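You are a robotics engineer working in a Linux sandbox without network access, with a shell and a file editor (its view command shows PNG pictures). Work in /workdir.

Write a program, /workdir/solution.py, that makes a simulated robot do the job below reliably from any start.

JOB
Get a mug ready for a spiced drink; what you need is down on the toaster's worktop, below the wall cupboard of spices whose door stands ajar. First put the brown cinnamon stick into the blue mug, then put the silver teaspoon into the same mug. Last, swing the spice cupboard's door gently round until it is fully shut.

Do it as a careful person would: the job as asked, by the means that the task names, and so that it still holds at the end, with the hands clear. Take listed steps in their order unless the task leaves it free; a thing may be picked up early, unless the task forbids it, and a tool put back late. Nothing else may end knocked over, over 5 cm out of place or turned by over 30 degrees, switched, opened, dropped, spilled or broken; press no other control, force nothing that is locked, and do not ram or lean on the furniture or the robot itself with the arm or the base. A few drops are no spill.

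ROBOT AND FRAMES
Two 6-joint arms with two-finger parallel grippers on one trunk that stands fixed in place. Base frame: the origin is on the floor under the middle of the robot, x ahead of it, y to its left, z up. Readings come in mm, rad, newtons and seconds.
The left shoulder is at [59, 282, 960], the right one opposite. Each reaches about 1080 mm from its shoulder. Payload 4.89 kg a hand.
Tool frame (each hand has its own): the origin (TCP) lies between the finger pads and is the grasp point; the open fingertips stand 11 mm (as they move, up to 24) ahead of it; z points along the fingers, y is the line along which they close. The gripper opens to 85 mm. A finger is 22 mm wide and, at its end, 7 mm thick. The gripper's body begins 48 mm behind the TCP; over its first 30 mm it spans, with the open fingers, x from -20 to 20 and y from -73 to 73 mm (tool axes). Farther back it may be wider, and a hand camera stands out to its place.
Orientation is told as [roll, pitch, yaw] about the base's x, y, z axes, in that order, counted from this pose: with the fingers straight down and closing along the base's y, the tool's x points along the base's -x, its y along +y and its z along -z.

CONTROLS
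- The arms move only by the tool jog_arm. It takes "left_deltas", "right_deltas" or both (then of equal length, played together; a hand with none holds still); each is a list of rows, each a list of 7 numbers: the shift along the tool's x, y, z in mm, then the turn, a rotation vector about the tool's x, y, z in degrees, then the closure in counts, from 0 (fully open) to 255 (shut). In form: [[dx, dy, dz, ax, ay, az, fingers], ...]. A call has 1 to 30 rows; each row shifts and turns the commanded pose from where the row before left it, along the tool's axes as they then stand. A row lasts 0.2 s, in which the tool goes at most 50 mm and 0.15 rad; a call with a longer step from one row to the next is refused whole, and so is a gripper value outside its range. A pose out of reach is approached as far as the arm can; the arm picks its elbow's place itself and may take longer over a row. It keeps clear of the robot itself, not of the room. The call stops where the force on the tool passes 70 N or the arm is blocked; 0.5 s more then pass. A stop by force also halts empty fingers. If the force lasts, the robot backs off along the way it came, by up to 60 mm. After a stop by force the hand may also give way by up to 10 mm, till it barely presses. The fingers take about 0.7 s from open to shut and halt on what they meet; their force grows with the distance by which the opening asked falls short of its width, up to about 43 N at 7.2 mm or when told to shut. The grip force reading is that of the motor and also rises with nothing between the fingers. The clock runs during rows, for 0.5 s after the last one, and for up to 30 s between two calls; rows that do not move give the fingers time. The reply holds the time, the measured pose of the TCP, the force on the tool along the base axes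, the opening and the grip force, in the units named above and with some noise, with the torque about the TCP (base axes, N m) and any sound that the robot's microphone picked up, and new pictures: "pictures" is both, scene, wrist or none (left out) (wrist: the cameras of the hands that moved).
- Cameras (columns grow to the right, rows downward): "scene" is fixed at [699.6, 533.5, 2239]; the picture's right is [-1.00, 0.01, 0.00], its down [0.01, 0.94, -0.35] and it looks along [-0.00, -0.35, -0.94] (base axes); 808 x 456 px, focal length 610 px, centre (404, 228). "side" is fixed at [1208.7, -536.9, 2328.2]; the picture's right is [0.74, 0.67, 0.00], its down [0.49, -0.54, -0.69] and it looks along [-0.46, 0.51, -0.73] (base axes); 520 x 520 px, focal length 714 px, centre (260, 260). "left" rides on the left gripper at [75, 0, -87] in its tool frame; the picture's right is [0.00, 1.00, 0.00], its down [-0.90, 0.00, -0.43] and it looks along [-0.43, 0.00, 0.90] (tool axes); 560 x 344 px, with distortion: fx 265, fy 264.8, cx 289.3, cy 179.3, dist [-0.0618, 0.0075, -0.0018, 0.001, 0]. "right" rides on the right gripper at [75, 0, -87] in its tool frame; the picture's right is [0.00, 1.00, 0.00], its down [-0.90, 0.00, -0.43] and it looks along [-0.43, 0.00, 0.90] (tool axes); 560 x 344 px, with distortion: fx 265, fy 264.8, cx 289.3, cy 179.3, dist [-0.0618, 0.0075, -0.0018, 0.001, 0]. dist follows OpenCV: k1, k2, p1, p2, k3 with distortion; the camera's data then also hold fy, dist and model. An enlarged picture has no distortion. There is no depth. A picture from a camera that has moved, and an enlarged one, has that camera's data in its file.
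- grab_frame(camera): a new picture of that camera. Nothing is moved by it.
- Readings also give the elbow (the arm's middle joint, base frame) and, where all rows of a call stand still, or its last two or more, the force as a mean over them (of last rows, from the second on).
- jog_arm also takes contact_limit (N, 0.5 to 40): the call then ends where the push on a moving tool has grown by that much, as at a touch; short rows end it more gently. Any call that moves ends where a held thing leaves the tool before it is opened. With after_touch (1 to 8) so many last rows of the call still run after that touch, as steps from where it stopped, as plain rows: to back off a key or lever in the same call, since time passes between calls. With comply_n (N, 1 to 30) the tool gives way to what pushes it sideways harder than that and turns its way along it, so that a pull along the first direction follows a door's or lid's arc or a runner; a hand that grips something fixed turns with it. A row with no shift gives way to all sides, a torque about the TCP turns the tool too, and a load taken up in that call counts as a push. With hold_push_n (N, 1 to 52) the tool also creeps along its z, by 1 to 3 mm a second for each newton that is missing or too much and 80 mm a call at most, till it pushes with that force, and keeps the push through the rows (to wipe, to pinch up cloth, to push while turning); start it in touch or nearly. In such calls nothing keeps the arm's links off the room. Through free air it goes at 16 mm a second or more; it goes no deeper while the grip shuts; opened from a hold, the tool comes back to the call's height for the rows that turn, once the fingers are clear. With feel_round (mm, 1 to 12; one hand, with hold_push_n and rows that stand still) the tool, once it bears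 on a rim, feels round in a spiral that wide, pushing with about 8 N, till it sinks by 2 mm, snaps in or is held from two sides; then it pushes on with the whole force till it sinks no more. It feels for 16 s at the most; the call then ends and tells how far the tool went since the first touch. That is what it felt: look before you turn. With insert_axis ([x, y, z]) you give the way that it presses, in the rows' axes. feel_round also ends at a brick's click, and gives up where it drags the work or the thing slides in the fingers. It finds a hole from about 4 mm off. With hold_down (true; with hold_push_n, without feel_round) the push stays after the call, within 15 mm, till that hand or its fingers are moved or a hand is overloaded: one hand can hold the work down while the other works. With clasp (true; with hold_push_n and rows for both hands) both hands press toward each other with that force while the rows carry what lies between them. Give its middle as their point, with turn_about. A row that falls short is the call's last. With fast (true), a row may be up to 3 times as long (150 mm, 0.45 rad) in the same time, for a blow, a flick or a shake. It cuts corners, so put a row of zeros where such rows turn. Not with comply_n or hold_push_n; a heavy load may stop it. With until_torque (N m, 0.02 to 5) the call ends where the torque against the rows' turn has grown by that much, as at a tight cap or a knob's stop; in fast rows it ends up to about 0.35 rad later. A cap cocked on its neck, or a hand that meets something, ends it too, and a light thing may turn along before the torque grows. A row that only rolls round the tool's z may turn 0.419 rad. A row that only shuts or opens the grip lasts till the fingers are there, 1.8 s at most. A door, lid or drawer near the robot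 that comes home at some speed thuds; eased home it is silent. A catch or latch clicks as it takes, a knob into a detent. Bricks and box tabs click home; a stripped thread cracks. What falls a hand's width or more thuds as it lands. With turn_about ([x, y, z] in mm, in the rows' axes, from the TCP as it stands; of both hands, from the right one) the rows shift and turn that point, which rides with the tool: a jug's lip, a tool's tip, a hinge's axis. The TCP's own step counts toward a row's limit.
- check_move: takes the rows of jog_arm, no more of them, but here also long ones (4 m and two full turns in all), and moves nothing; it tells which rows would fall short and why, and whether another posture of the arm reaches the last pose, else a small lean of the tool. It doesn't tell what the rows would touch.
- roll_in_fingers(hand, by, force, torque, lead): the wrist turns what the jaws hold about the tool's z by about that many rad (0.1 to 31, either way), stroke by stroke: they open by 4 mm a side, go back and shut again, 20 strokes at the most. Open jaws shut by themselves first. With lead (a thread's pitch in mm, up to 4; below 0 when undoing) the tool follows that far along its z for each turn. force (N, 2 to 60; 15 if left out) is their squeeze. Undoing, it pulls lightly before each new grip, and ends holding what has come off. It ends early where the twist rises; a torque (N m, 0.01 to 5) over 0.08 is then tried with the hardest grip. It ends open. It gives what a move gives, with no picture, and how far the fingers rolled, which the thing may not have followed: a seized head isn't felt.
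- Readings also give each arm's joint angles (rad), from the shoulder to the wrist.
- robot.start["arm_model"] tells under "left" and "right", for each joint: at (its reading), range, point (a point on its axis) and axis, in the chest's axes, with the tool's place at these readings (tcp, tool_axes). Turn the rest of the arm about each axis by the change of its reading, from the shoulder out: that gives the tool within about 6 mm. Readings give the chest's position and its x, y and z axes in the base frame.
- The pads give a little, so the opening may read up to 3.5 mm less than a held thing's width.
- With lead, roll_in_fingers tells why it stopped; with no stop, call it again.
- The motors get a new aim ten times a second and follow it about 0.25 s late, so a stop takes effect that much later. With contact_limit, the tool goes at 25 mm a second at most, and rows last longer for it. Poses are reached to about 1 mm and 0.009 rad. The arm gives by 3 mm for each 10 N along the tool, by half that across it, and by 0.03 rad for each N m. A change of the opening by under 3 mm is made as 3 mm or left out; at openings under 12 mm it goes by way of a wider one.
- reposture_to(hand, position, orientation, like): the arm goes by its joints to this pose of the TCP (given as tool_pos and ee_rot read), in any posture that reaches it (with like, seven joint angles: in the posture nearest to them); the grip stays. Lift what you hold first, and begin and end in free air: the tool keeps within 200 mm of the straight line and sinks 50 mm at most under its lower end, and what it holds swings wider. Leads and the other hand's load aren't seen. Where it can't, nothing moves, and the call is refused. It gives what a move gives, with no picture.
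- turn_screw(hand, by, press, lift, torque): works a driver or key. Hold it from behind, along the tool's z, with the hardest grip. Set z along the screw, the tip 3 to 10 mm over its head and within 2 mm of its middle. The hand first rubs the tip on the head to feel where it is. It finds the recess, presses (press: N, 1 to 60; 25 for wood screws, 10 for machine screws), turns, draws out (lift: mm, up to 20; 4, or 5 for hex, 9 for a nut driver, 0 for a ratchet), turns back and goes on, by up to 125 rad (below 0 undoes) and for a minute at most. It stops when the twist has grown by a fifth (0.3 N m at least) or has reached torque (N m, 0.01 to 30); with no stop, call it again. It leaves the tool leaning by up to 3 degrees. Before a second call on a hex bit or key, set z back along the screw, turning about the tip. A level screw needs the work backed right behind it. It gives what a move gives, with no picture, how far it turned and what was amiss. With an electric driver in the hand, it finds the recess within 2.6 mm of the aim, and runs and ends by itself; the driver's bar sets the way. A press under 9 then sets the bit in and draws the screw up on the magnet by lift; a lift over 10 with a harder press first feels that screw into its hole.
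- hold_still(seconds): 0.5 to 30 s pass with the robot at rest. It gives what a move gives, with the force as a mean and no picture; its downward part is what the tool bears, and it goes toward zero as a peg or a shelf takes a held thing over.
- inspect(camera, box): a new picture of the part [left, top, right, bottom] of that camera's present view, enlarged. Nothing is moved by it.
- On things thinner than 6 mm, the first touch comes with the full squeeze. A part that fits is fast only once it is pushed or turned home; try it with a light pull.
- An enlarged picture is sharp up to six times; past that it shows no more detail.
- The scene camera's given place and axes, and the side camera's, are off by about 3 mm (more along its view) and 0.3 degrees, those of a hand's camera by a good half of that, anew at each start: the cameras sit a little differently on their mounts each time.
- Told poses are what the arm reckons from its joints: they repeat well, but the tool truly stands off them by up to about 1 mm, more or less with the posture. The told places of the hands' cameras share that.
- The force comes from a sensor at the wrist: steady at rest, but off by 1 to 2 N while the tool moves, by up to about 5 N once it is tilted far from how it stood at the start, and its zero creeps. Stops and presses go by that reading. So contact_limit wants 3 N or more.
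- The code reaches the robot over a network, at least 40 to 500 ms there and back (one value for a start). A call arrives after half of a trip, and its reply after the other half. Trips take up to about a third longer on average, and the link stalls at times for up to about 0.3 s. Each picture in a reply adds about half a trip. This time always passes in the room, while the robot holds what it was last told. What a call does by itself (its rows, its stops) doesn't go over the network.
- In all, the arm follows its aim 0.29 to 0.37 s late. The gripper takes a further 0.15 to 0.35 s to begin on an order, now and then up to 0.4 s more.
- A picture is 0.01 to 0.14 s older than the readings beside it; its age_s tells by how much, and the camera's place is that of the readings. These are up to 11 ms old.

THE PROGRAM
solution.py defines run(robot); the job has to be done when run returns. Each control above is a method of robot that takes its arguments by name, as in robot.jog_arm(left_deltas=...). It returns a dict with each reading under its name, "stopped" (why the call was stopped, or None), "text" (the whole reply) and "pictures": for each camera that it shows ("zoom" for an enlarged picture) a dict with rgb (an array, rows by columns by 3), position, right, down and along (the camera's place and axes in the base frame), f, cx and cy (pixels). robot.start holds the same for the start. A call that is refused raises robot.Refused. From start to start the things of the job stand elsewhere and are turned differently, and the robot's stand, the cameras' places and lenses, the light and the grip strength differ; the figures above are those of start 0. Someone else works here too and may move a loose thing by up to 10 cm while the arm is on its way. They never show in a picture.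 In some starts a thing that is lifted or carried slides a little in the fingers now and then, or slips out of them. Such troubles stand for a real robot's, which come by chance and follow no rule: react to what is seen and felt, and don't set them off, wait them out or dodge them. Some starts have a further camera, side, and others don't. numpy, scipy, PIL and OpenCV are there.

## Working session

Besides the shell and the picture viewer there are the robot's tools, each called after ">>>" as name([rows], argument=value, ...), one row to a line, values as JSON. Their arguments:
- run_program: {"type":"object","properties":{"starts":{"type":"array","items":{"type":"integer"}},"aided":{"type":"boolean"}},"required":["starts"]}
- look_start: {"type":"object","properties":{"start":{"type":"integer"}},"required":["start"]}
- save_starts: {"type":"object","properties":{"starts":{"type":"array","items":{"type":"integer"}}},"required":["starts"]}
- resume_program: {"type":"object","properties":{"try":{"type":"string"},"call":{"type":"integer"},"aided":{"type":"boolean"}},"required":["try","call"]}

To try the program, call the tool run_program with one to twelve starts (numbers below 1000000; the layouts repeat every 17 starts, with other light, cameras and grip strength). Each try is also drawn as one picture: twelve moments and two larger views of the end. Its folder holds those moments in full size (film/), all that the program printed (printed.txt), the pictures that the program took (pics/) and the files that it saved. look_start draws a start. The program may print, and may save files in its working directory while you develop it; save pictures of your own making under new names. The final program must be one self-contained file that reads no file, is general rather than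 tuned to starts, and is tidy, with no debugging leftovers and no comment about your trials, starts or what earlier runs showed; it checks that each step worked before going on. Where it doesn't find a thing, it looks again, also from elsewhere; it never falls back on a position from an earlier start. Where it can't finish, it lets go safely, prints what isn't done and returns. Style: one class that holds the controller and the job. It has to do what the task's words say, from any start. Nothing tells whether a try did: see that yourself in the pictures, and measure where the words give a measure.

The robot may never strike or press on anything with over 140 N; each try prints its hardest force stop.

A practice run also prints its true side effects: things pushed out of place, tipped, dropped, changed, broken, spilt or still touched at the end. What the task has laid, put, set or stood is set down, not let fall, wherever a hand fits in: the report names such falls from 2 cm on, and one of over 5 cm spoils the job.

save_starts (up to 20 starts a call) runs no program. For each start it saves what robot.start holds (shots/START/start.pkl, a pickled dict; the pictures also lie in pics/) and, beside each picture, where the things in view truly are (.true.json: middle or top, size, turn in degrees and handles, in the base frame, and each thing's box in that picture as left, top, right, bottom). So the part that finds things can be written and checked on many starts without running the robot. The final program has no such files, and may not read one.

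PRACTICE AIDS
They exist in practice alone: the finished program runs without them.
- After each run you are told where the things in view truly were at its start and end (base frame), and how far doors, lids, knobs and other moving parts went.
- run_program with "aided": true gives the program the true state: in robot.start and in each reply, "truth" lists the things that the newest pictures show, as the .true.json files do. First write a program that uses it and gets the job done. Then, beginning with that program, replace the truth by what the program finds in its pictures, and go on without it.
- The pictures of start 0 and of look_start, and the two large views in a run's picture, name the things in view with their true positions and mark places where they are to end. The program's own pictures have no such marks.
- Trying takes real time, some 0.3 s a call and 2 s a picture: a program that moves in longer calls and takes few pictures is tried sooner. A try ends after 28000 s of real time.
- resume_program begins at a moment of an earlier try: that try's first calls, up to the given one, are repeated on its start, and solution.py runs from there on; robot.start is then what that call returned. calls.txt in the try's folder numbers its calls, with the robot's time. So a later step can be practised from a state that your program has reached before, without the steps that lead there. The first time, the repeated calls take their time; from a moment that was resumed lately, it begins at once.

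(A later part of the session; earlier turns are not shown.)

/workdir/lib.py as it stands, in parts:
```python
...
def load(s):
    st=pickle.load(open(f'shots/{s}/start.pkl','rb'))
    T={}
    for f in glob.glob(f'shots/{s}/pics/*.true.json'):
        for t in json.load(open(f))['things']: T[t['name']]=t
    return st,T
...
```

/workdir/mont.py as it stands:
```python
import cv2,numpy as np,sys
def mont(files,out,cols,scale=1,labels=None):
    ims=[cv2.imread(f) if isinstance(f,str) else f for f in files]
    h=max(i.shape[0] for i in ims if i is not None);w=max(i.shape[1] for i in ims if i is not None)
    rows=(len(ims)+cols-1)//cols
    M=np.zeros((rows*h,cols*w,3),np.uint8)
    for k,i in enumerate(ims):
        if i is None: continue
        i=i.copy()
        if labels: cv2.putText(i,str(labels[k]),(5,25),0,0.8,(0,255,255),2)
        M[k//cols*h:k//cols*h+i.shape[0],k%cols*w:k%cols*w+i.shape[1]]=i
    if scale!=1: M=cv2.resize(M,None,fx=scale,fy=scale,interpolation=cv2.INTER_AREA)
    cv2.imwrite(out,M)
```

>>> run_program(starts=[0], aided=true)

```text
start 0: the program ran to its end; ended at 134 s after 81 calls; force stops 0; side effects: cinnamon stick broken; picture: runs/005_start0/film.png
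truly, at the start (base frame, mm): cinnamon stick middle [743.0, 391.0, 914.0], turned 142.0 degrees; tea mug top [632.0, 356.0, 916.0], turned -6.0 degrees; teaspoon middle [750.0, 197.0, 913.0], turned 33.0 degrees; spice cupboard door middle [891.0, 225.0, 1673.0], turned to 35.0 degrees (shut 0.0, open 100.0); blue mug middle [651.0, 354.0, 956.0], turned -6.0 degrees; cooker front right burner knob middle [471.0, 353.0, 818.0], turned to 0.0 degrees (shut 0.0, open 170.0); cooker back right burner knob middle [427.0, 397.0, 818.0], turned to -0.0 degrees (shut 0.0, open 170.0)
truly, at the end (base frame, mm): cinnamon stick middle [644.0, 355.0, 951.0], turned 174.0 degrees; tea mug top [632.0, 356.0, 916.0], turned -6.0 degrees; teaspoon middle [644.0, 355.0, 973.0], turned -5.0 degrees; spice cupboard door middle [968.0, 361.0, 1673.0], turned to -0.0 degrees (shut 0.0, open 100.0); toaster lever middle [1018.0, 404.0, 1036.0], slid to -0.0 (shut 0.0, open 76.0); bean jar middle [873.0, 612.0, 1027.0], turned -60.0 degrees; toaster middle [996.0, 426.0, 1005.0], turned 45.0 degrees; blue mug middle [651.0, 354.0, 956.0], turned -6.0 degrees
truly, parts that move: spice cupboard door turns from 0 (shut) to 100 (open) degrees: 35 at the start, -0 to 35.4 on the way, -0 at the end; cooker front right burner knob turns from 0 (shut) to 170 (open) degrees: 0 at the start, 0 to 0 on the way, 0 at the end; cooker back right burner knob turns from 0 (shut) to 170 (open) degrees: -0 at the start, -0 to -0 on the way, -0 at the end; dishwasher program dial turns from 0 (shut) to 240 (open) degrees: 0 at the start, 0 to 0 on the way, 0 at the end; dishwasher start button slides from 0 (shut) to 2 (open) mm: -0 at the start, -0 to -0 on the way, -0 at the end; dishwasher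 power button slides from 0 (shut) to 2 (open) mm: -0 at the start, -0 to -0 on the way, -0 at the end; toaster lever slides from 0 (shut) to 76 (open) mm: -0 at the start, -0 to -0 on the way, -0 at the end; toaster browning dial turns from 0 (shut) to 250 (open) degrees: 100 at the start, 100 to 100 on the way, 100 at the end
184.3 1370. ] [48.2 70. ] F [-1.2  4.3 -0.8] w 0.0 34.3 None {'stops so far': 2}
t99.1 18 [ 748.3  217.5 1371.5] [48.1 70. ] F [-0.5  4.5 -1.3] w 0.0 35.1 None {'stops so far': 2}
{'name': 'spice cupboard door', 'centre': [891.0, 226.0, 1673.0], 'handles': [[678.0, 226.0, 1467.0]], 'moves': 'turns', 'axis': [0.0, 0.0, 1.0], 'pivot': [1146.0, 170.0, 0.0], 'now': 34.8, 'shut_open': [0.0, 100.0]}
t101.7 8 [ 753.   247.  1369.6] [48.2 70. ] F [-0.2  3.8 -1.6] w 0.0 34.1 None {'stops so far': 2}
30 30.2 [[683.0, 262.0, 1467.0]] [  67.7 -196.3   -0.4]
t106.2 18 [ 772.3  314.5 1370. ] [47.7 70. ] F [-0.5  3.5 -1.5] w 0.0 34.8 None {'stops so far': 2}
20 20.2 [[707.0, 342.0, 1467.0]] [  33.6 -135.     0. ]
t110.8 18 [ 801.7  377.4 1370.1] [48.2 70. ] F [-0.9  3.6 -1.7] w 0.0 34.4 None {'stops so far': 2}
10 8.5 [[751.0, 428.0, 1467.0]] [  9.9 -69.7   0.1]
t113.4 8 [ 818.9  400.6 1370. ] [48.2 70. ] F [ 0.3  4.3 -1.4] w 0.0 34.6 None {'heard': 'click', 'stops so far': 2}
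6 -0.0 [[793.0, 483.0, 1467.0]] [  5.6 -41.1   0. ]
t117.2 14 [ 826.2  410.9 1370. ] [47.8 70. ] F [-0.2  3.5 -2. ] w 0.0 34.6 None {'stops so far': 2}
4 -0.0 [[793.0, 483.0, 1467.0]] [  3.5 -28.7   0. ]
t120.0 9 [ 831.6  418.4 1370.1] [47.7 70. ] F [-0.6  3.4 -1.8] w 0.0 34.5 None {'stops so far': 2}
3 -0.0 [[793.0, 483.0, 1467.0]] [  2.  -19.6   0.1]
t122.2 6 [ 834.5  422.3 1369.4] [48.3 70. ] F [ 0.1  4.  -1. ] w 0.0 34.1 None {'stops so far': 2}
2 -0.0 [[793.0, 483.0, 1467.0]] [  1.3 -14.7  -0.6]
t124.8 8 [ 840.5  428.5 1370. ] [47.7 70. ] F [ 0.   3.9 -1.3] w 0.0 34.3 None {'stops so far': 2}
1 -0.0 [[793.0, 483.0, 1467.0]] [ 1.2 -6.1  0. ]
t127.2 7 [ 843.9  433.8 1370.4] [48.3 70. ] F [ 0.   3.6 -1.6] w 0.0 35.0 None {'stops so far': 2}
0 -0.0 [[793.0, 483.0, 1467.0]] [-0.2  0.   0.4]
t129.0 4 [ 844.7  435.1 1370.4] [47.7 70.1] F [-3.   0.9  0.1] w 0.0 34.5 None {'stops so far': 2}
-0.5 -0.0 [[793.0, 483.0, 1467.0]] [-0.5  1.5  0.4]
t131.3 6 [ 844.9  434.9 1370.4] [48.4 70.1] F [-3.2  1.1  0. ] w 0.0 34.7 stopped in row 6 (left hand): the force on the tool changed by as much as was asked; the commanded pose now lies on the row's line, as far along as the tool got {'stops so far': 2, 'stopped in row 6 (left hand)': "the force on the tool changed by as much as was asked; the commanded pose now lies on the row's line, as far along as the tool got"}
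-1 -0.0 [[793.0, 483.0, 1467.0]] [-0.2  1.5  0.4]
t133.9 8 [ 787.9  377.8 1370.4] [47.7 69.8] F [ 0.   5.4 -1.4] w 0.0 34.5 None {'stops so far': 2}
```

```bash
cd /workdir; cut -c1-260 runs/005_start0/printed.txt | head -85
```

```text
t3.9 15 [ 692.8  154.3 1138.4] [41.1 22.7] F [-0.2  2.2 -0.9] w 85.2 0.0 stopped in row 15 (left hand): the arm was blocked; the commanded pose is now the measured one {'the left forearm leant on something, up to 23 N': '', 'stops so far': 1, 'stopped in row 1
cinnamon stick 42.46811553493506 True 7 -0.5934119456780721 0.0 0 35.17173385620117
t11.0 25 [769.6 370.5 975.1] [-37.8 -34.1] F [-1.6 -0.8 -0.7] w 30.0 0.1 None {'stops so far': 1}
t13.6 8 [770.9 369.  943.4] [-37.8 -34.1] F [-1.9 -0.2  1.1] w 30.0 0.0 None {'stops so far': 1}
t17.3 18 [770.7 368.9 935.7] [-38.2 -33.8] F [-1.5 -0.2  1.4] w 30.0 0.1 stopped in row 14 (left hand): the force on the tool changed by as much as was asked; the commanded pose now lies on the row's line, as far along as the tool got {'stops so far': 1, 'stop
touch at -0.7625424657767326
t18.5 2 [770.6 369.1 937.9] [-38.3 -33.7] F [-1.9  0.3  0.2] w 30.0 0.1 None {'stops so far': 1}
t20.0 1 [770.6 369.1 937.9] [-38.3 -33.7] F [-1.9 -0.3  0.2] w 7.2 43.2 None {'stops so far': 1}
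   grip exp centre [743.3 390.9 914.7] tilt 0 true [743.0, 391.0, 915.0] 0 142.0 w 7.2
t22.6 8 [770.9 370.2 976.4] [-37.9 -34.2] F [-1.7  0.6 -0.3] w 6.8 42.2 None {'stops so far': 1}
   lift exp centre [743.1 391.7 953.6] tilt -0 true [742.0, 391.0, 953.0] 1 142.0 w 6.8
far 35 wall 10.3 turn 0 steep 56 swing 0 short 14 shift 21
t27.4 17 [ 652.2  353.3 1099.1] [-6.3 22.1] F [2.4 0.7 0. ] w 6.4 42.2 None {'stops so far': 1}
   over exp centre [ 651.7  353.2 1057.2] tilt 56 true [652.0, 353.0, 1056.0] 58 174.0 w 6.4
t30.7 10 [ 637.7  355.6 1053.5] [-6.4 22. ] F [ 1.3  0.9 -0.5] w 6.4 42.2 None {'stops so far': 1}
   half exp centre [ 637.1  355.8 1011.6] tilt 56 true [638.0, 356.0, 1010.0] 58 173.0 w 6.4
t35.0 17 [ 631.3  356.1 1004.6] [-6.4 22. ] F [ 1.2  1.  -0.3] w 6.4 41.9 None {'stops so far': 1}
   in exp centre [630.7 356.3 962.7] tilt 56 true [631.0, 356.0, 961.0] 58 173.0 w 6.4
t37.2 6 [ 632.4  356.5 1001.7] [-6.4 22. ] F [ 1.3  0.5 -0.6] w 6.4 42.4 None {'stops so far': 1}
   touch exp centre [631.8 356.4 959.8] tilt 56 true [632.0, 356.0, 958.0] 58 174.0 w 6.4
t39.0 1 [ 632.4  356.5 1001.7] [-6.4 22. ] F [ 1.2  0.5 -0.2] w 20.0 0.1 None {'stops so far': 1}
{'name': 'cinnamon stick', 'centre': [641.0, 355.0, 949.0], 'size': [75.0, 11.0, 9.0], 'yaw': 174.0, 'tilt': 54, 'foot_top_z': [916.0, 982.0]}
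t42.6 13 [ 652.5  353.3 1099.5] [-6.4 22. ] F [1.4 0.7 0. ] w 20.0 0.2 None {'stops so far': 1}
{'name': 'cinnamon stick', 'centre': [641.0, 355.0, 949.0], 'size': [75.0, 11.0, 9.0], 'yaw': 174.0, 'tilt': 54, 'foot_top_z': [916.0, 982.0]}
t47.3 14 [ 685.6  173.4 1127.4] [40.3 24.7] F [ 0.1  1.9 -0.6] w 20.0 0.1 stopped in row 14 (left hand): the arm was blocked (forearm on something outside); the commanded pose is now the measured one {'the left forearm leant on something, up to 59 N': '', 'sto
teaspoon 17.889059097537068 False 16 -0.3490658503988659 0.0 0 25.608619689941406
t53.1 15 [791.6 224.3 976.8] [ 33.1 -20. ] F [-0.3 -1.3  0.5] w 30.0 0.0 None {'stops so far': 2}
t55.7 8 [791.3 224.7 942.6] [ 33.2 -20.1] F [ 0.2 -1.6  0.5] w 30.0 0.1 None {'stops so far': 2}
t59.7 16 [791.4 224.6 936.4] [ 32.7 -19.9] F [ 0.1 -0.4  0.9] w 30.0 0.1 stopped in row 15 (left hand): the force on the tool changed by as much as was asked; the commanded pose now lies on the row's line, as far along as the tool got {'stops so far': 2, 'stop
touch at -0.3846907858371651
t60.8 2 [791.6 224.3 938. ] [ 32.7 -20.1] F [ 0.7 -0.7  0.3] w 30.0 0.1 None {'stops so far': 2}
t62.4 1 [791.6 224.2 938. ] [ 32.7 -20.1] F [ 0.6 -0.8  0.6] w 12.0 42.4 None {'stops so far': 2}
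   grip exp centre [749.8 197.5 914.3] tilt -0 true [750.0, 197.0, 913.0] 1 33.0 w 12.0
t65.0 8 [791.6 224.4 977. ] [ 33.2 -20. ] F [ 0.  -1.5 -0.4] w 12.0 42.6 None {'stops so far': 2}
   lift exp centre [750.1 197.3 953.2] tilt 0 true [751.0, 197.0, 952.0] 0 34.0 w 12.0
far 35 wall 13.2 turn 0 steep 69 swing 0 short 0 shift 18
t71.9 27 [ 650.4  353.9 1143.8] [-6.6 49.2] F [ 3.   3.  -1.5] w 12.0 42.3 None {'stops so far': 2}
   over exp centre [ 655.   353.4 1089. ] tilt 69 true [661.0, 352.0, 1088.0] 75 -6.0 w 12.0
t75.5 12 [ 638.4  355.3 1090.6] [-6.6 49.2] F [ 2.   2.3 -0.8] w 12.0 42.5 None {'stops so far': 2}
   half exp centre [ 643.   354.8 1035.8] tilt 69 true [649.0, 354.0, 1034.0] 75 -6.0 w 12.0
t80.3 19 [ 632.8  356.1 1036.2] [-6.1 48.7] F [ 2.1  2.6 -0.5] w 12.0 43.4 None {'stops so far': 2}
   in exp centre [636.9 355.7 981.4] tilt 69 true [639.0, 355.0, 981.0] 70 -6.0 w 12.0
t82.0 7 [ 632.7  356.  1036.1] [-6.1 48.7] F [ 2.7  2.5 -1.3] w 12.0 42.1 stopped in row 4 (left hand): the force on the tool changed by as much as was asked; the commanded pose now lies on the row's line, as far along as the tool got {'stops so far': 2, 'stop
   touch exp centre [636.8 355.6 981.3] tilt 69 true [639.0, 355.0, 981.0] 70 -6.0 w 12.0
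t83.6 1 [ 632.7  356.  1036.1] [-6.1 48.7] F [ 2.5  2.6 -1. ] w 19.6 0.1 None {'stops so far': 2}
{'name': 'teaspoon', 'centre': [644.0, 355.0, 973.0], 'size': [135.0, 26.0, 6.0], 'yaw': -5.0, 'tilt': 55, 'foot_top_z': [916.0, 1031.0], 'handles': [[655.0, 354.0, 991.0]]}
t87.5 15 [ 650.8  354.  1144.8] [-6.6 49.1] F [ 2.6  2.7 -1.4] w 19.6 0.1 None {'stops so far': 2}
{'name': 'teaspoon', 'centre': [644.0, 355.0, 973.0], 'size': [135.0, 26.0, 6.0], 'yaw': -5.0, 'tilt': 55, 'foot_top_z': [916.0, 1031.0], 'handles': [[655.0, 354.0, 991.0]]}
t89.3 1 [ 650.9  354.1 1144.8] [-6.6 49.1] F [ 2.5  2.5 -1.4] w 0.0 34.5 None {'stops so far': 2}
t94.2 19 [ 742.6  184.3 1370. ] [48.2 70. ] F [-1.2  4.3 -0.8] w 0.0 34.3 None {'stops so far': 2}
t99.1 18 [ 748.3  217.5 1371.5] [48.1 70. ] F [-0.5  4.5 -1.3] w 0.0 35.1 None {'stops so far': 2}
{'name': 'spice cupboard door', 'centre': [891.0, 226.0, 1673.0], 'handles': [[678.0, 226.0, 1467.0]], 'moves': 'turns', 'axis': [0.0, 0.0, 1.0], 'pivot': [1146.0, 170.0, 0.0], 'now': 34.8, 'shut_open': [0.0, 100.0]}
t101.7 8 [ 753.   247.  1369.6] [48.2 70. ] F [-0.2  3.8 -1.6] w 0.0 34.1 None {'stops so far': 2}
30 30.2 [[683.0, 262.0, 1467.0]] [  67.7 -196.3   -0.4]
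t106.2 18 [ 772.3  314.5 1370. ] [47.7 70. ] F [-0.5  3.5 -1.5] w 0.0 34.8 None {'stops so far': 2}
20 20.2 [[707.0, 342.0, 1467.0]] [  33.6 -135.     0. ]
t110.8 18 [ 801.7  377.4 1370.1] [48.2 70. ] F [-0.9  3.6 -1.7] w 0.0 34.4 None {'stops so far': 2}
10 8.5 [[751.0, 428.0, 1467.0]] [  9.9 -69.7   0.1]
t113.4 8 [ 818.9  400.6 1370. ] [48.2 70. ] F [ 0.3  4.3 -1.4] w 0.0 34.6 None {'heard': 'click', 'stops so far': 2}
6 -0.0 [[793.0, 483.0, 1467.0]] [  5.6 -41.1   0. ]
t117.2 14 [ 826.2  410.9 1370. ] [47.8 70. ] F [-0.2  3.5 -2. ] w 0.0 34.6 None {'stops so far': 2}
4 -0.0 [[793.0, 483.0, 1467.0]] [  3.5 -28.7   0. ]
t120.0 9 [ 831.6  418.4 1370.1] [47.7 70. ] F [-0.6  3.4 -1.8] w 0.0 34.5 None {'stops so far': 2}
3 -0.0 [[793.0, 483.0, 1467.0]] [  2.  -19.6   0.1]
t122.2 6 [ 834.5  422.3 1369.4] [48.3 70. ] F [ 0.1  4.  -1. ] w 0.0 34.1 None {'stops so far': 2}
2 -0.0 [[793.0, 483.0, 1467.0]] [  1.3 -14.7  -0.6]
t124.8 8 [ 840.5  428.5 1370. ] [47.7 70. ] F [ 0.   3.9 -1.3] w 0.0 34.3 None {'stops so far': 2}
1 -0.0 [[793.0, 483.0, 1467.0]] [ 1.2 -6.1  0. ]
t127.2 7 [ 843.9  433.8 1370.4] [48.3 70. ] F [ 0.   3.6 -1.6] w 0.0 35.0 None {'stops so far': 2}
0 -0.0 [[793.0, 483.0, 1467.0]] [-0.2  0.   0.4]
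t129.0 4 [ 844.7  435.1 1370.4] [47.7 70.1] F [-3.   0.9  0.1] w 0.0 34.5 None {'stops so far': 2}
-0.5 -0.0 [[793.0, 483.0, 1467.0]] [-0.5  1.5  0.4]
t131.3 6 [ 844.9  434.9 1370.4] [48.4 70.1] F [-3.2  1.1  0. ] w 0.0 34.7 stopped in row 6 (left hand): the force on the tool changed by as much as was asked; the commanded pose now lies on the row's line, as far along as the tool got {'stops so far': 2, 'stop
-1 -0.0 [[793.0, 483.0, 1467.0]] [-0.2  1.5  0.4]
t133.9 8 [ 787.9  377.8 1370.4] [47.7 69.8] F [ 0.   5.4 -1.4] w 0.0 34.5 None {'stops so far': 2}
```

View /workdir/runs/005_start0/film.png

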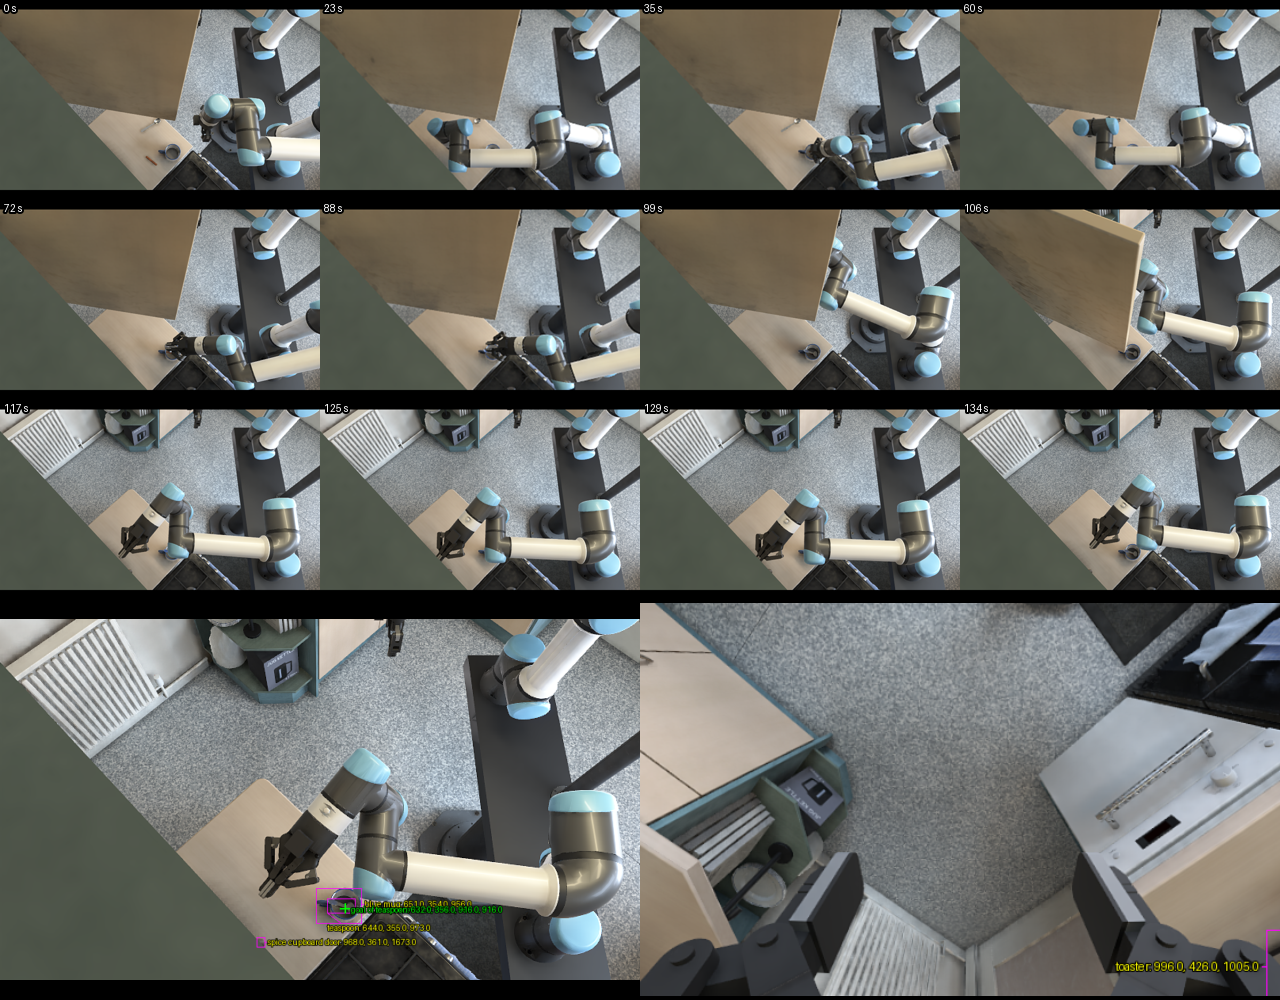

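```bash
cd /workdir; head -14 runs/005_start0/calls.txt; cat > exp2.py <<'E'

def run(robot):
    r=robot.start
    for c in (222,165,225,165,228,165,231,165):
        r=robot.jog_arm(left_deltas=[[0,0,0,0,0,0,c]])
        if c>200:
            r2=robot.hold_still(seconds=1)
            print(c,r['left_gripper_width'],r['left_gripper_force'],r2['left_gripper_width'],r2['left_gripper_force'],r.get('heard'))
E
cp exp2.py solution.py
python3 -c "
from lib import *
log=pickle.load(open('runs/005_start0/log.pkl','rb'))
L=[l for l in log if l['pic']['rgb'].shape[0]==344]
mont([l['pic']['rgb'][...,::-1] for l in L][:24],'v/r.png',4,0.85,[l['tag'] for l in L])
"
```

```text
1 3.9 s jog_arm
2 4.1 s grab_frame
3 11.0 s jog_arm
4 11.1 s grab_frame
5 13.6 s jog_arm
6 13.7 s grab_frame
7 17.3 s jog_arm
8 18.5 s jog_arm
9 20.0 s jog_arm
10 20.2 s grab_frame
11 22.6 s jog_arm
12 22.8 s grab_frame
13 27.4 s jog_arm
14 27.6 s grab_frame
```

View /workdir/v/r.png

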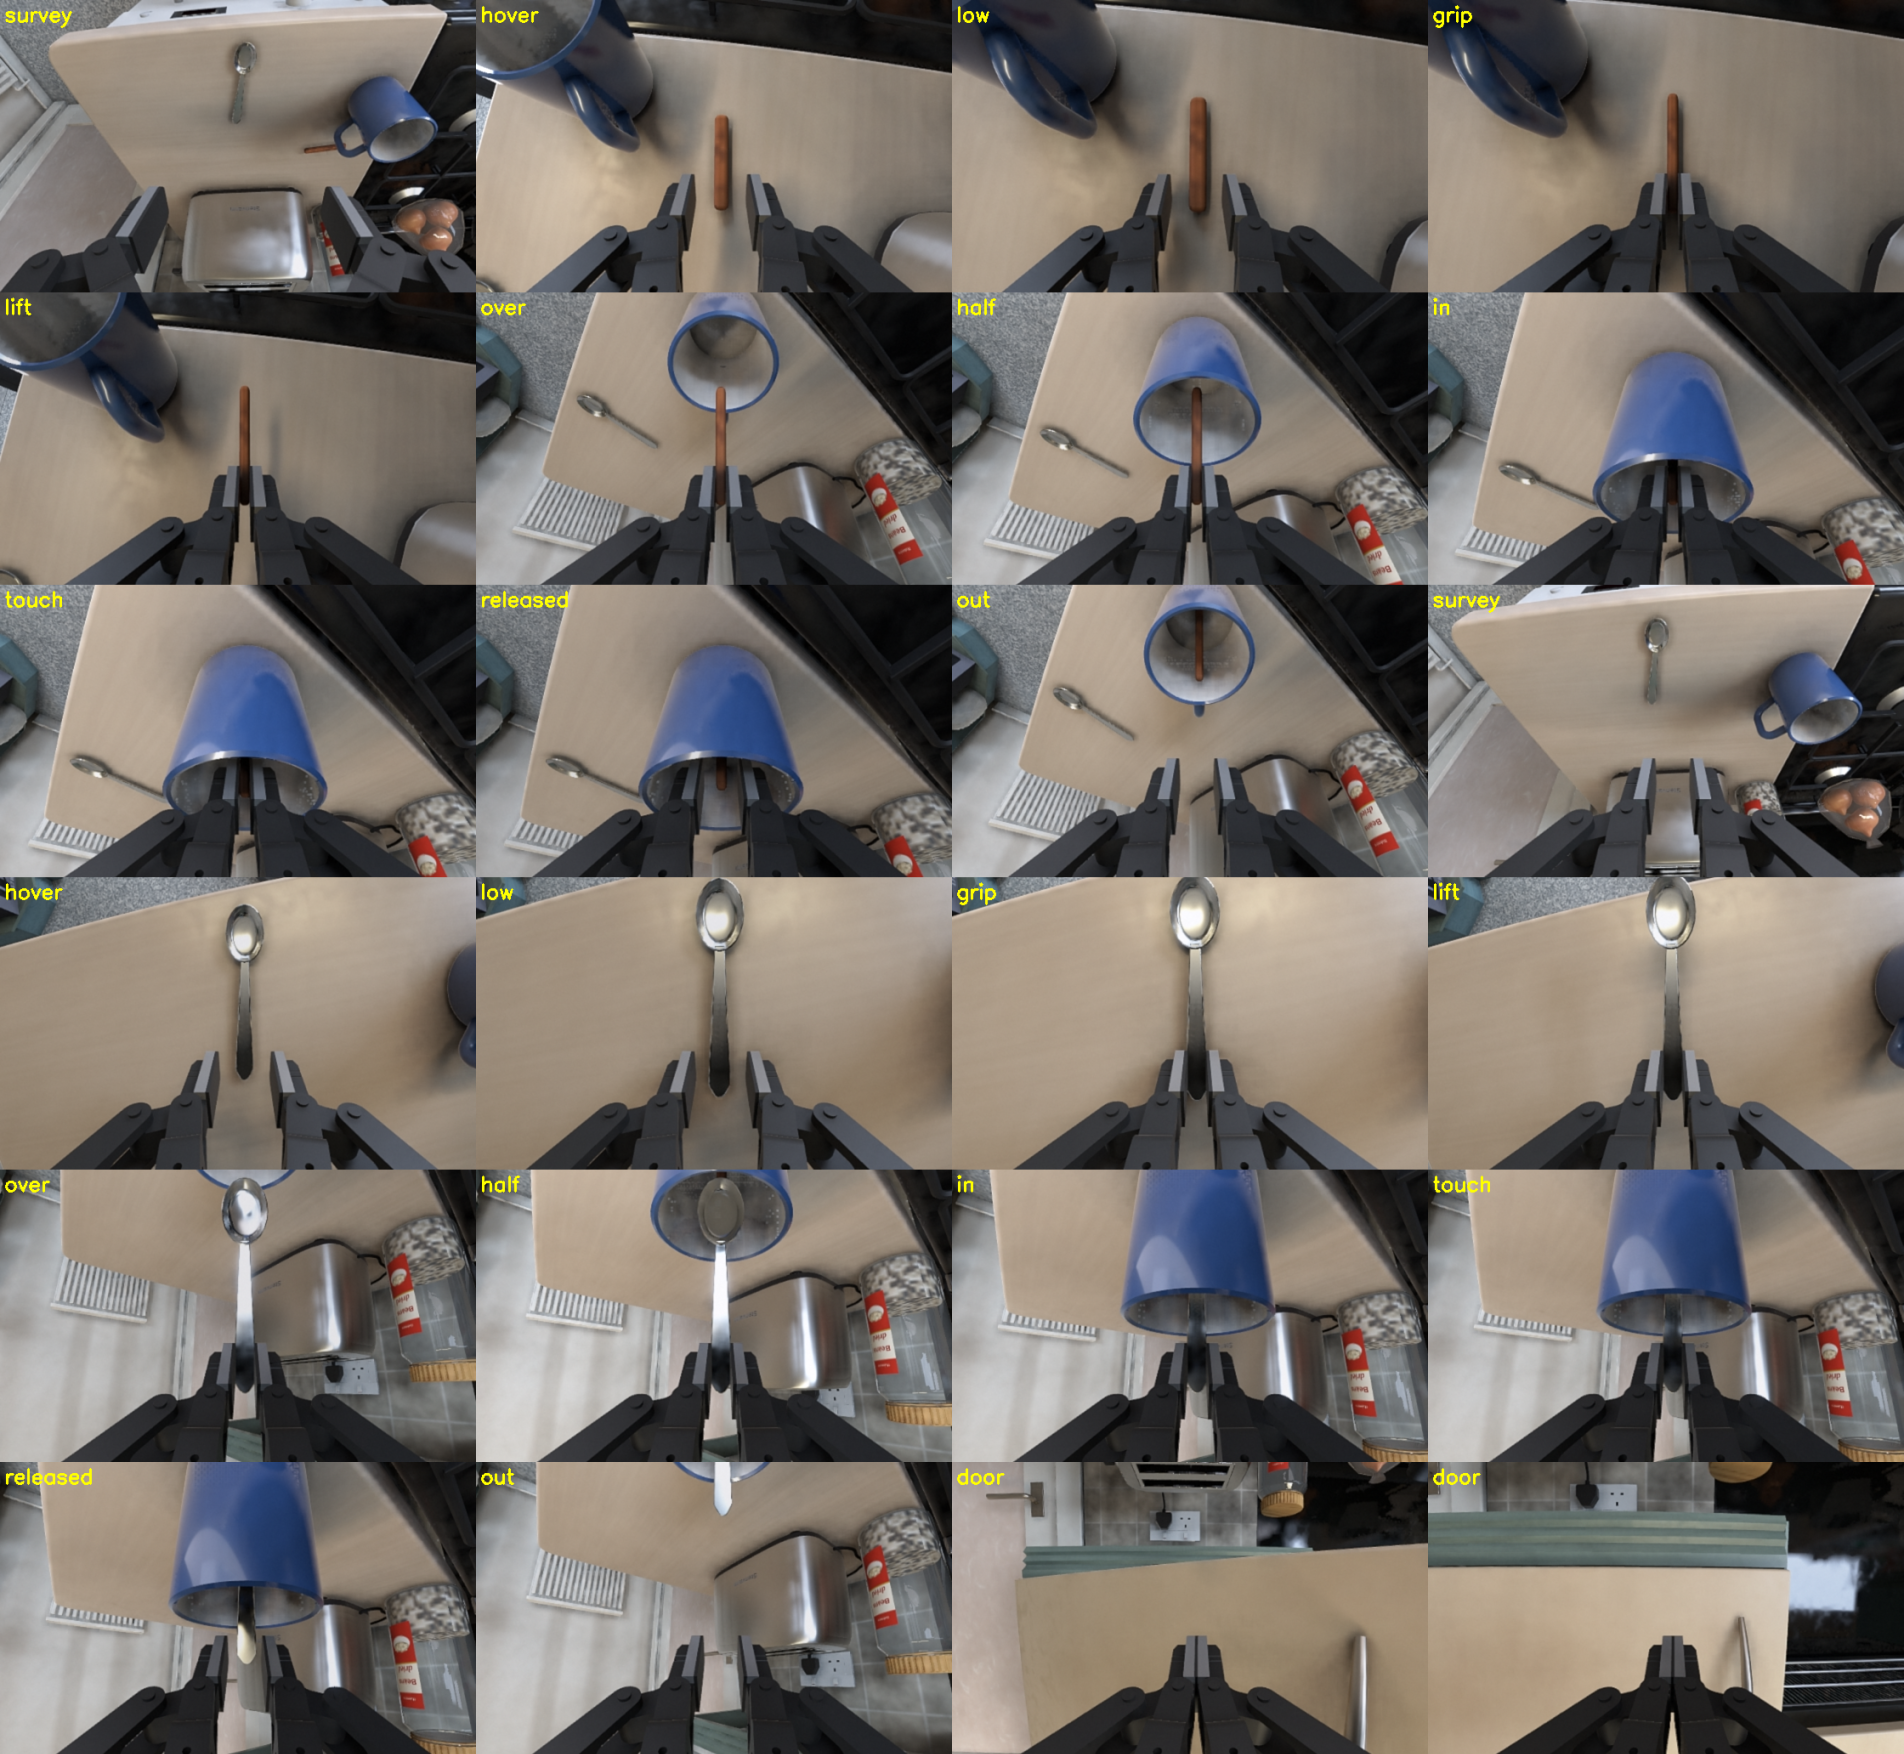

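>>> resume_program(try="005_start0", call=8, aided=true)

```text
start 0: the program ran to its end; ended at 37 s after 12 calls; force stops 0; side effects: none; picture: runs/006_start0/film.png
truly, at the start (base frame, mm): cinnamon stick middle [743.0, 391.0, 914.0], turned 142.0 degrees; tea mug top [632.0, 356.0, 916.0], turned -6.0 degrees; teaspoon middle [750.0, 197.0, 913.0], turned 33.0 degrees; spice cupboard door middle [891.0, 225.0, 1673.0], turned to 35.0 degrees (shut 0.0, open 100.0); blue mug middle [651.0, 354.0, 956.0], turned -6.0 degrees; cooker front right burner knob middle [471.0, 353.0, 818.0], turned to 0.0 degrees (shut 0.0, open 170.0); cooker back right burner knob middle [427.0, 397.0, 818.0], turned to -0.0 degrees (shut 0.0, open 170.0)
truly, at the end (base frame, mm): cinnamon stick middle [743.0, 391.0, 914.0], turned 142.0 degrees; teaspoon middle [750.0, 197.0, 913.0], turned 33.0 degrees; spice cupboard door middle [891.0, 225.0, 1673.0], turned to 34.9 degrees (shut 0.0, open 100.0); blue mug middle [651.0, 354.0, 956.0], turned -6.0 degrees; toaster middle [996.0, 426.0, 1005.0], turned 45.0 degrees; dishwasher program dial middle [627.0, 211.0, 777.0], turned to 0.0 degrees (shut 0.0, open 240.0); toaster lever middle [1018.0, 404.0, 1036.0], slid to -0.0 (shut 0.0, open 76.0); dishwasher power button middle [563.0, 288.0, 771.0], slid to -0.0 (shut 0.0, open 2.0); bean jar middle [873.0, 612.0, 1027.0], turned -60.0 degrees; cooker front right burner knob middle [471.0, 353.0, 818.0], turned to 0.0 degrees (shut 0.0, open 170.0); toaster browning dial middle [1116.0, 348.0, 948.0], turned to 100.0 degrees (shut 0.0, open 250.0); cooker back right burner knob middle [427.0, 397.0, 818.0], turned to -0.0 degrees (shut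 0.0, open 170.0); dishwasher start button middle [814.0, 37.0, 771.0], slid to -0.0 (shut 0.0, open 2.0); bag of onions middle [707.0, 771.0, 990.0], turned -135.0 degrees; cooker back left burner knob middle [383.0, 441.0, 818.0], turned to -0.0 degrees (shut 0.0, open 170.0)
truly, parts that move: spice cupboard door turns from 0 (shut) to 100 (open) degrees: 35 at the start, 34.9 to 35 on the way, 34.9 at the end; cooker front right burner knob turns from 0 (shut) to 170 (open) degrees: 0 at the start, 0 to 0 on the way, 0 at the end; cooker back right burner knob turns from 0 (shut) to 170 (open) degrees: -0 at the start, -0 to -0 on the way, -0 at the end; dishwasher program dial turns from 0 (shut) to 240 (open) degrees: 0 at the start, 0 to 0 on the way, 0 at the end; dishwasher start button slides from 0 (shut) to 2 (open) mm: -0 at the start, -0 to -0 on the way, -0 at the end; dishwasher power button slides from 0 (shut) to 2 (open) mm: -0 at the start, -0 to -0 on the way, -0 at the end; toaster lever slides from 0 (shut) to 76 (open) mm: -0 at the start, -0 to -0 on the way, -0 at the end; toaster browning dial turns from 0 (shut) to 250 (open) degrees: 100 at the start, 100 to 100 on the way, 100 at the end
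222 11.2 0.0 11.2 0.1 None
225 10.8 2.0 10.8 2.3 None
228 16.8 0.9 8.8 1.2 None
231 8.5 4.3 8.5 4.4 None
```

```bash
cd /workdir; cat > solution.py <<'E'
def run(robot):
    r=robot.start
    for c in (231,234,237,240,243,246,249):
        r=robot.jog_arm(left_deltas=[[0,0,0,0,0,0,c]])
        r2=robot.jog_arm(left_deltas=[[0,0,0,0,0,0,c]]*4,pictures='wrist')
        t=[t for t in r2['truth'] if 'cinn' in t['name']][0]
        print(c,r['left_gripper_width'],r['left_gripper_force'],r2['left_gripper_width'],r2['left_gripper_force'],r.get('heard'),r2.get('heard'),t)
        r=robot.jog_arm(left_deltas=[[0,0,0,0,0,0,190]]*4)
E
```

```text
(no output)
```

>>> resume_program(try="005_start0", call=8, aided=true)

```text
start 0: the program ran to its end; ended at 55 s after 21 calls; force stops 0; side effects: none; picture: runs/007_start0/film.png
truly, at the start (base frame, mm): cinnamon stick middle [743.0, 391.0, 914.0], turned 142.0 degrees; tea mug top [632.0, 356.0, 916.0], turned -6.0 degrees; teaspoon middle [750.0, 197.0, 913.0], turned 33.0 degrees; spice cupboard door middle [891.0, 225.0, 1673.0], turned to 35.0 degrees (shut 0.0, open 100.0); blue mug middle [651.0, 354.0, 956.0], turned -6.0 degrees; cooker front right burner knob middle [471.0, 353.0, 818.0], turned to 0.0 degrees (shut 0.0, open 170.0); cooker back right burner knob middle [427.0, 397.0, 818.0], turned to -0.0 degrees (shut 0.0, open 170.0)
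truly, at the end (base frame, mm): cinnamon stick middle [743.0, 391.0, 914.0], turned 142.0 degrees; tea mug top [632.0, 356.0, 916.0], turned -6.0 degrees; teaspoon middle [750.0, 197.0, 913.0], turned 33.0 degrees; spice cupboard door middle [891.0, 225.0, 1673.0], turned to 34.9 degrees (shut 0.0, open 100.0); blue mug middle [651.0, 354.0, 956.0], turned -6.0 degrees; toaster middle [996.0, 426.0, 1005.0], turned 45.0 degrees; dishwasher program dial middle [627.0, 211.0, 777.0], turned to 0.0 degrees (shut 0.0, open 240.0); toaster lever middle [1018.0, 404.0, 1036.0], slid to -0.0 (shut 0.0, open 76.0); dishwasher power button middle [563.0, 288.0, 771.0], slid to -0.0 (shut 0.0, open 2.0); cooker front right burner knob middle [471.0, 353.0, 818.0], turned to 0.0 degrees (shut 0.0, open 170.0); toaster browning dial middle [1116.0, 348.0, 948.0], turned to 100.0 degrees (shut 0.0, open 250.0); cooker back right burner knob middle [427.0, 397.0, 818.0], turned to -0.0 degrees (shut 0.0, open 170.0); dishwasher start button middle [814.0, 37.0, 771.0], slid to -0.0 (shut 0.0, open 2.0); cooker back left burner knob middle [383.0, 441.0, 818.0], turned to -0.0 degrees (shut 0.0, open 170.0)
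truly, parts that move: spice cupboard door turns from 0 (shut) to 100 (open) degrees: 35 at the start, 34.9 to 35 on the way, 34.9 at the end; cooker front right burner knob turns from 0 (shut) to 170 (open) degrees: 0 at the start, 0 to 0 on the way, 0 at the end; cooker back right burner knob turns from 0 (shut) to 170 (open) degrees: -0 at the start, -0 to -0 on the way, -0 at the end; dishwasher program dial turns from 0 (shut) to 240 (open) degrees: 0 at the start, 0 to 0 on the way, 0 at the end; toaster lever slides from 0 (shut) to 76 (open) mm: -0 at the start, -0 to -0 on the way, -0 at the end; dishwasher power button slides from 0 (shut) to 2 (open) mm: -0 at the start, -0 to -0 on the way, -0 at the end; toaster browning dial turns from 0 (shut) to 250 (open) degrees: 100 at the start, 100 to 100 on the way, 100 at the end; dishwasher start button slides from 0 (shut) to 2 (open) mm: -0 at the start, -0 to -0 on the way, -0 at the end
231 10.4 7.5 10.4 7.2 None None {'name': 'cinnamon stick', 'centre': [743.0, 391.0, 915.0], 'size': [75.0, 11.0, 9.0], 'yaw': 142.0, 'tilt': 0, 'foot_top_z': [910.0, 919.0]}
234 10.4 14.5 10.4 14.3 None None {'name': 'cinnamon stick', 'centre': [743.0, 391.0, 915.0], 'size': [75.0, 11.0, 9.0], 'yaw': 142.0, 'tilt': 0, 'foot_top_z': [910.0, 919.0]}
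237 10.0 17.4 10.0 17.6 None None {'name': 'cinnamon stick', 'centre': [743.0, 391.0, 915.0], 'size': [75.0, 11.0, 9.0], 'yaw': 142.0, 'tilt': 0, 'foot_top_z': [910.0, 919.0]}
240 9.2 24.6 9.2 24.4 None None {'name': 'cinnamon stick', 'centre': [743.0, 391.0, 915.0], 'size': [75.0, 11.0, 9.0], 'yaw': 142.0, 'tilt': 0, 'foot_top_z': [910.0, 919.0]}
243 8.8 28.4 8.8 27.1 None None {'name': 'cinnamon stick', 'centre': [743.0, 391.0, 915.0], 'size': [75.0, 11.0, 9.0], 'yaw': 142.0, 'tilt': 0, 'foot_top_z': [910.0, 919.0]}
246 8.5 30.9 8.5 30.7 None None {'name': 'cinnamon stick', 'centre': [743.0, 391.0, 915.0], 'size': [75.0, 11.0, 9.0], 'yaw': 142.0, 'tilt': 0, 'foot_top_z': [910.0, 919.0]}
249 8.1 33.4 8.1 33.4 None None {'name': 'cinnamon stick', 'centre': [743.0, 391.0, 915.0], 'size': [75.0, 11.0, 9.0], 'yaw': 142.0, 'tilt': 0, 'foot_top_z': [910.0, 919.0]}
```

```bash
cd /workdir; python3 -c "
from lib import *
f=sorted(glob.glob('runs/007_start0/pics/*left.png'))
print(f)
mont([cv2.resize(cv2.imread(x)[80:300,230:350],None,fx=2,fy=2) for x in f],'v/r.png',8,1)
"; sed -i 's/for c in (231,234,237,240,243,246,249)/for c in (255,)/' solution.py
```

```text
['runs/007_start0/pics/014_left.png', 'runs/007_start0/pics/018_left.png', 'runs/007_start0/pics/022_left.png', 'runs/007_start0/pics/025_left.png', 'runs/007_start0/pics/029_left.png', 'runs/007_start0/pics/033_left.png', 'runs/007_start0/pics/037_left.png']
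```

>>> resume_program(try="005_start0", call=8, aided=true)

```text
start 0: the program ran to its end; ended at 24 s after 3 calls; force stops 0; side effects: cinnamon stick broken; picture: runs/008_start0/film.png
truly, at the start (base frame, mm): cinnamon stick middle [743.0, 391.0, 914.0], turned 142.0 degrees; tea mug top [632.0, 356.0, 916.0], turned -6.0 degrees; teaspoon middle [750.0, 197.0, 913.0], turned 33.0 degrees; spice cupboard door middle [891.0, 225.0, 1673.0], turned to 35.0 degrees (shut 0.0, open 100.0); blue mug middle [651.0, 354.0, 956.0], turned -6.0 degrees; cooker front right burner knob middle [471.0, 353.0, 818.0], turned to 0.0 degrees (shut 0.0, open 170.0); cooker back right burner knob middle [427.0, 397.0, 818.0], turned to -0.0 degrees (shut 0.0, open 170.0)
truly, at the end (base frame, mm): cinnamon stick middle [743.0, 391.0, 914.0], turned 142.0 degrees; tea mug top [632.0, 356.0, 916.0], turned -6.0 degrees; teaspoon middle [750.0, 197.0, 913.0], turned 33.0 degrees; spice cupboard door middle [891.0, 225.0, 1673.0], turned to 34.9 degrees (shut 0.0, open 100.0); blue mug middle [651.0, 354.0, 956.0], turned -6.0 degrees; toaster middle [996.0, 426.0, 1005.0], turned 45.0 degrees; dishwasher program dial middle [627.0, 211.0, 777.0], turned to 0.0 degrees (shut 0.0, open 240.0); toaster lever middle [1018.0, 404.0, 1036.0], slid to -0.0 (shut 0.0, open 76.0); dishwasher power button middle [563.0, 288.0, 771.0], slid to -0.0 (shut 0.0, open 2.0); cooker front right burner knob middle [471.0, 353.0, 818.0], turned to 0.0 degrees (shut 0.0, open 170.0); toaster browning dial middle [1116.0, 348.0, 948.0], turned to 100.0 degrees (shut 0.0, open 250.0); cooker back right burner knob middle [427.0, 397.0, 818.0], turned to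 -0.0 degrees (shut 0.0, open 170.0); dishwasher start button middle [814.0, 37.0, 771.0], slid to -0.0 (shut 0.0, open 2.0); cooker back left burner knob middle [383.0, 441.0, 818.0], turned to -0.0 degrees (shut 0.0, open 170.0)
truly, parts that move: spice cupboard door turns from 0 (shut) to 100 (open) degrees: 35 at the start, 34.9 to 35 on the way, 34.9 at the end; cooker front right burner knob turns from 0 (shut) to 170 (open) degrees: 0 at the start, 0 to 0 on the way, 0 at the end; cooker back right burner knob turns from 0 (shut) to 170 (open) degrees: -0 at the start, -0 to -0 on the way, -0 at the end; dishwasher program dial turns from 0 (shut) to 240 (open) degrees: 0 at the start, 0 to 0 on the way, 0 at the end; toaster lever slides from 0 (shut) to 76 (open) mm: -0 at the start, -0 to -0 on the way, -0 at the end; dishwasher power button slides from 0 (shut) to 2 (open) mm: -0 at the start, -0 to -0 on the way, -0 at the end; toaster browning dial turns from 0 (shut) to 250 (open) degrees: 100 at the start, 100 to 100 on the way, 100 at the end; dishwasher start button slides from 0 (shut) to 2 (open) mm: -0 at the start, -0 to -0 on the way, -0 at the end
255 7.2 42.6 6.8 41.7 None None {'name': 'cinnamon stick', 'centre': [743.0, 391.0, 915.0], 'size': [75.0, 11.0, 9.0], 'yaw': 142.0, 'tilt': 0, 'foot_top_z': [910.0, 919.0]}
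```

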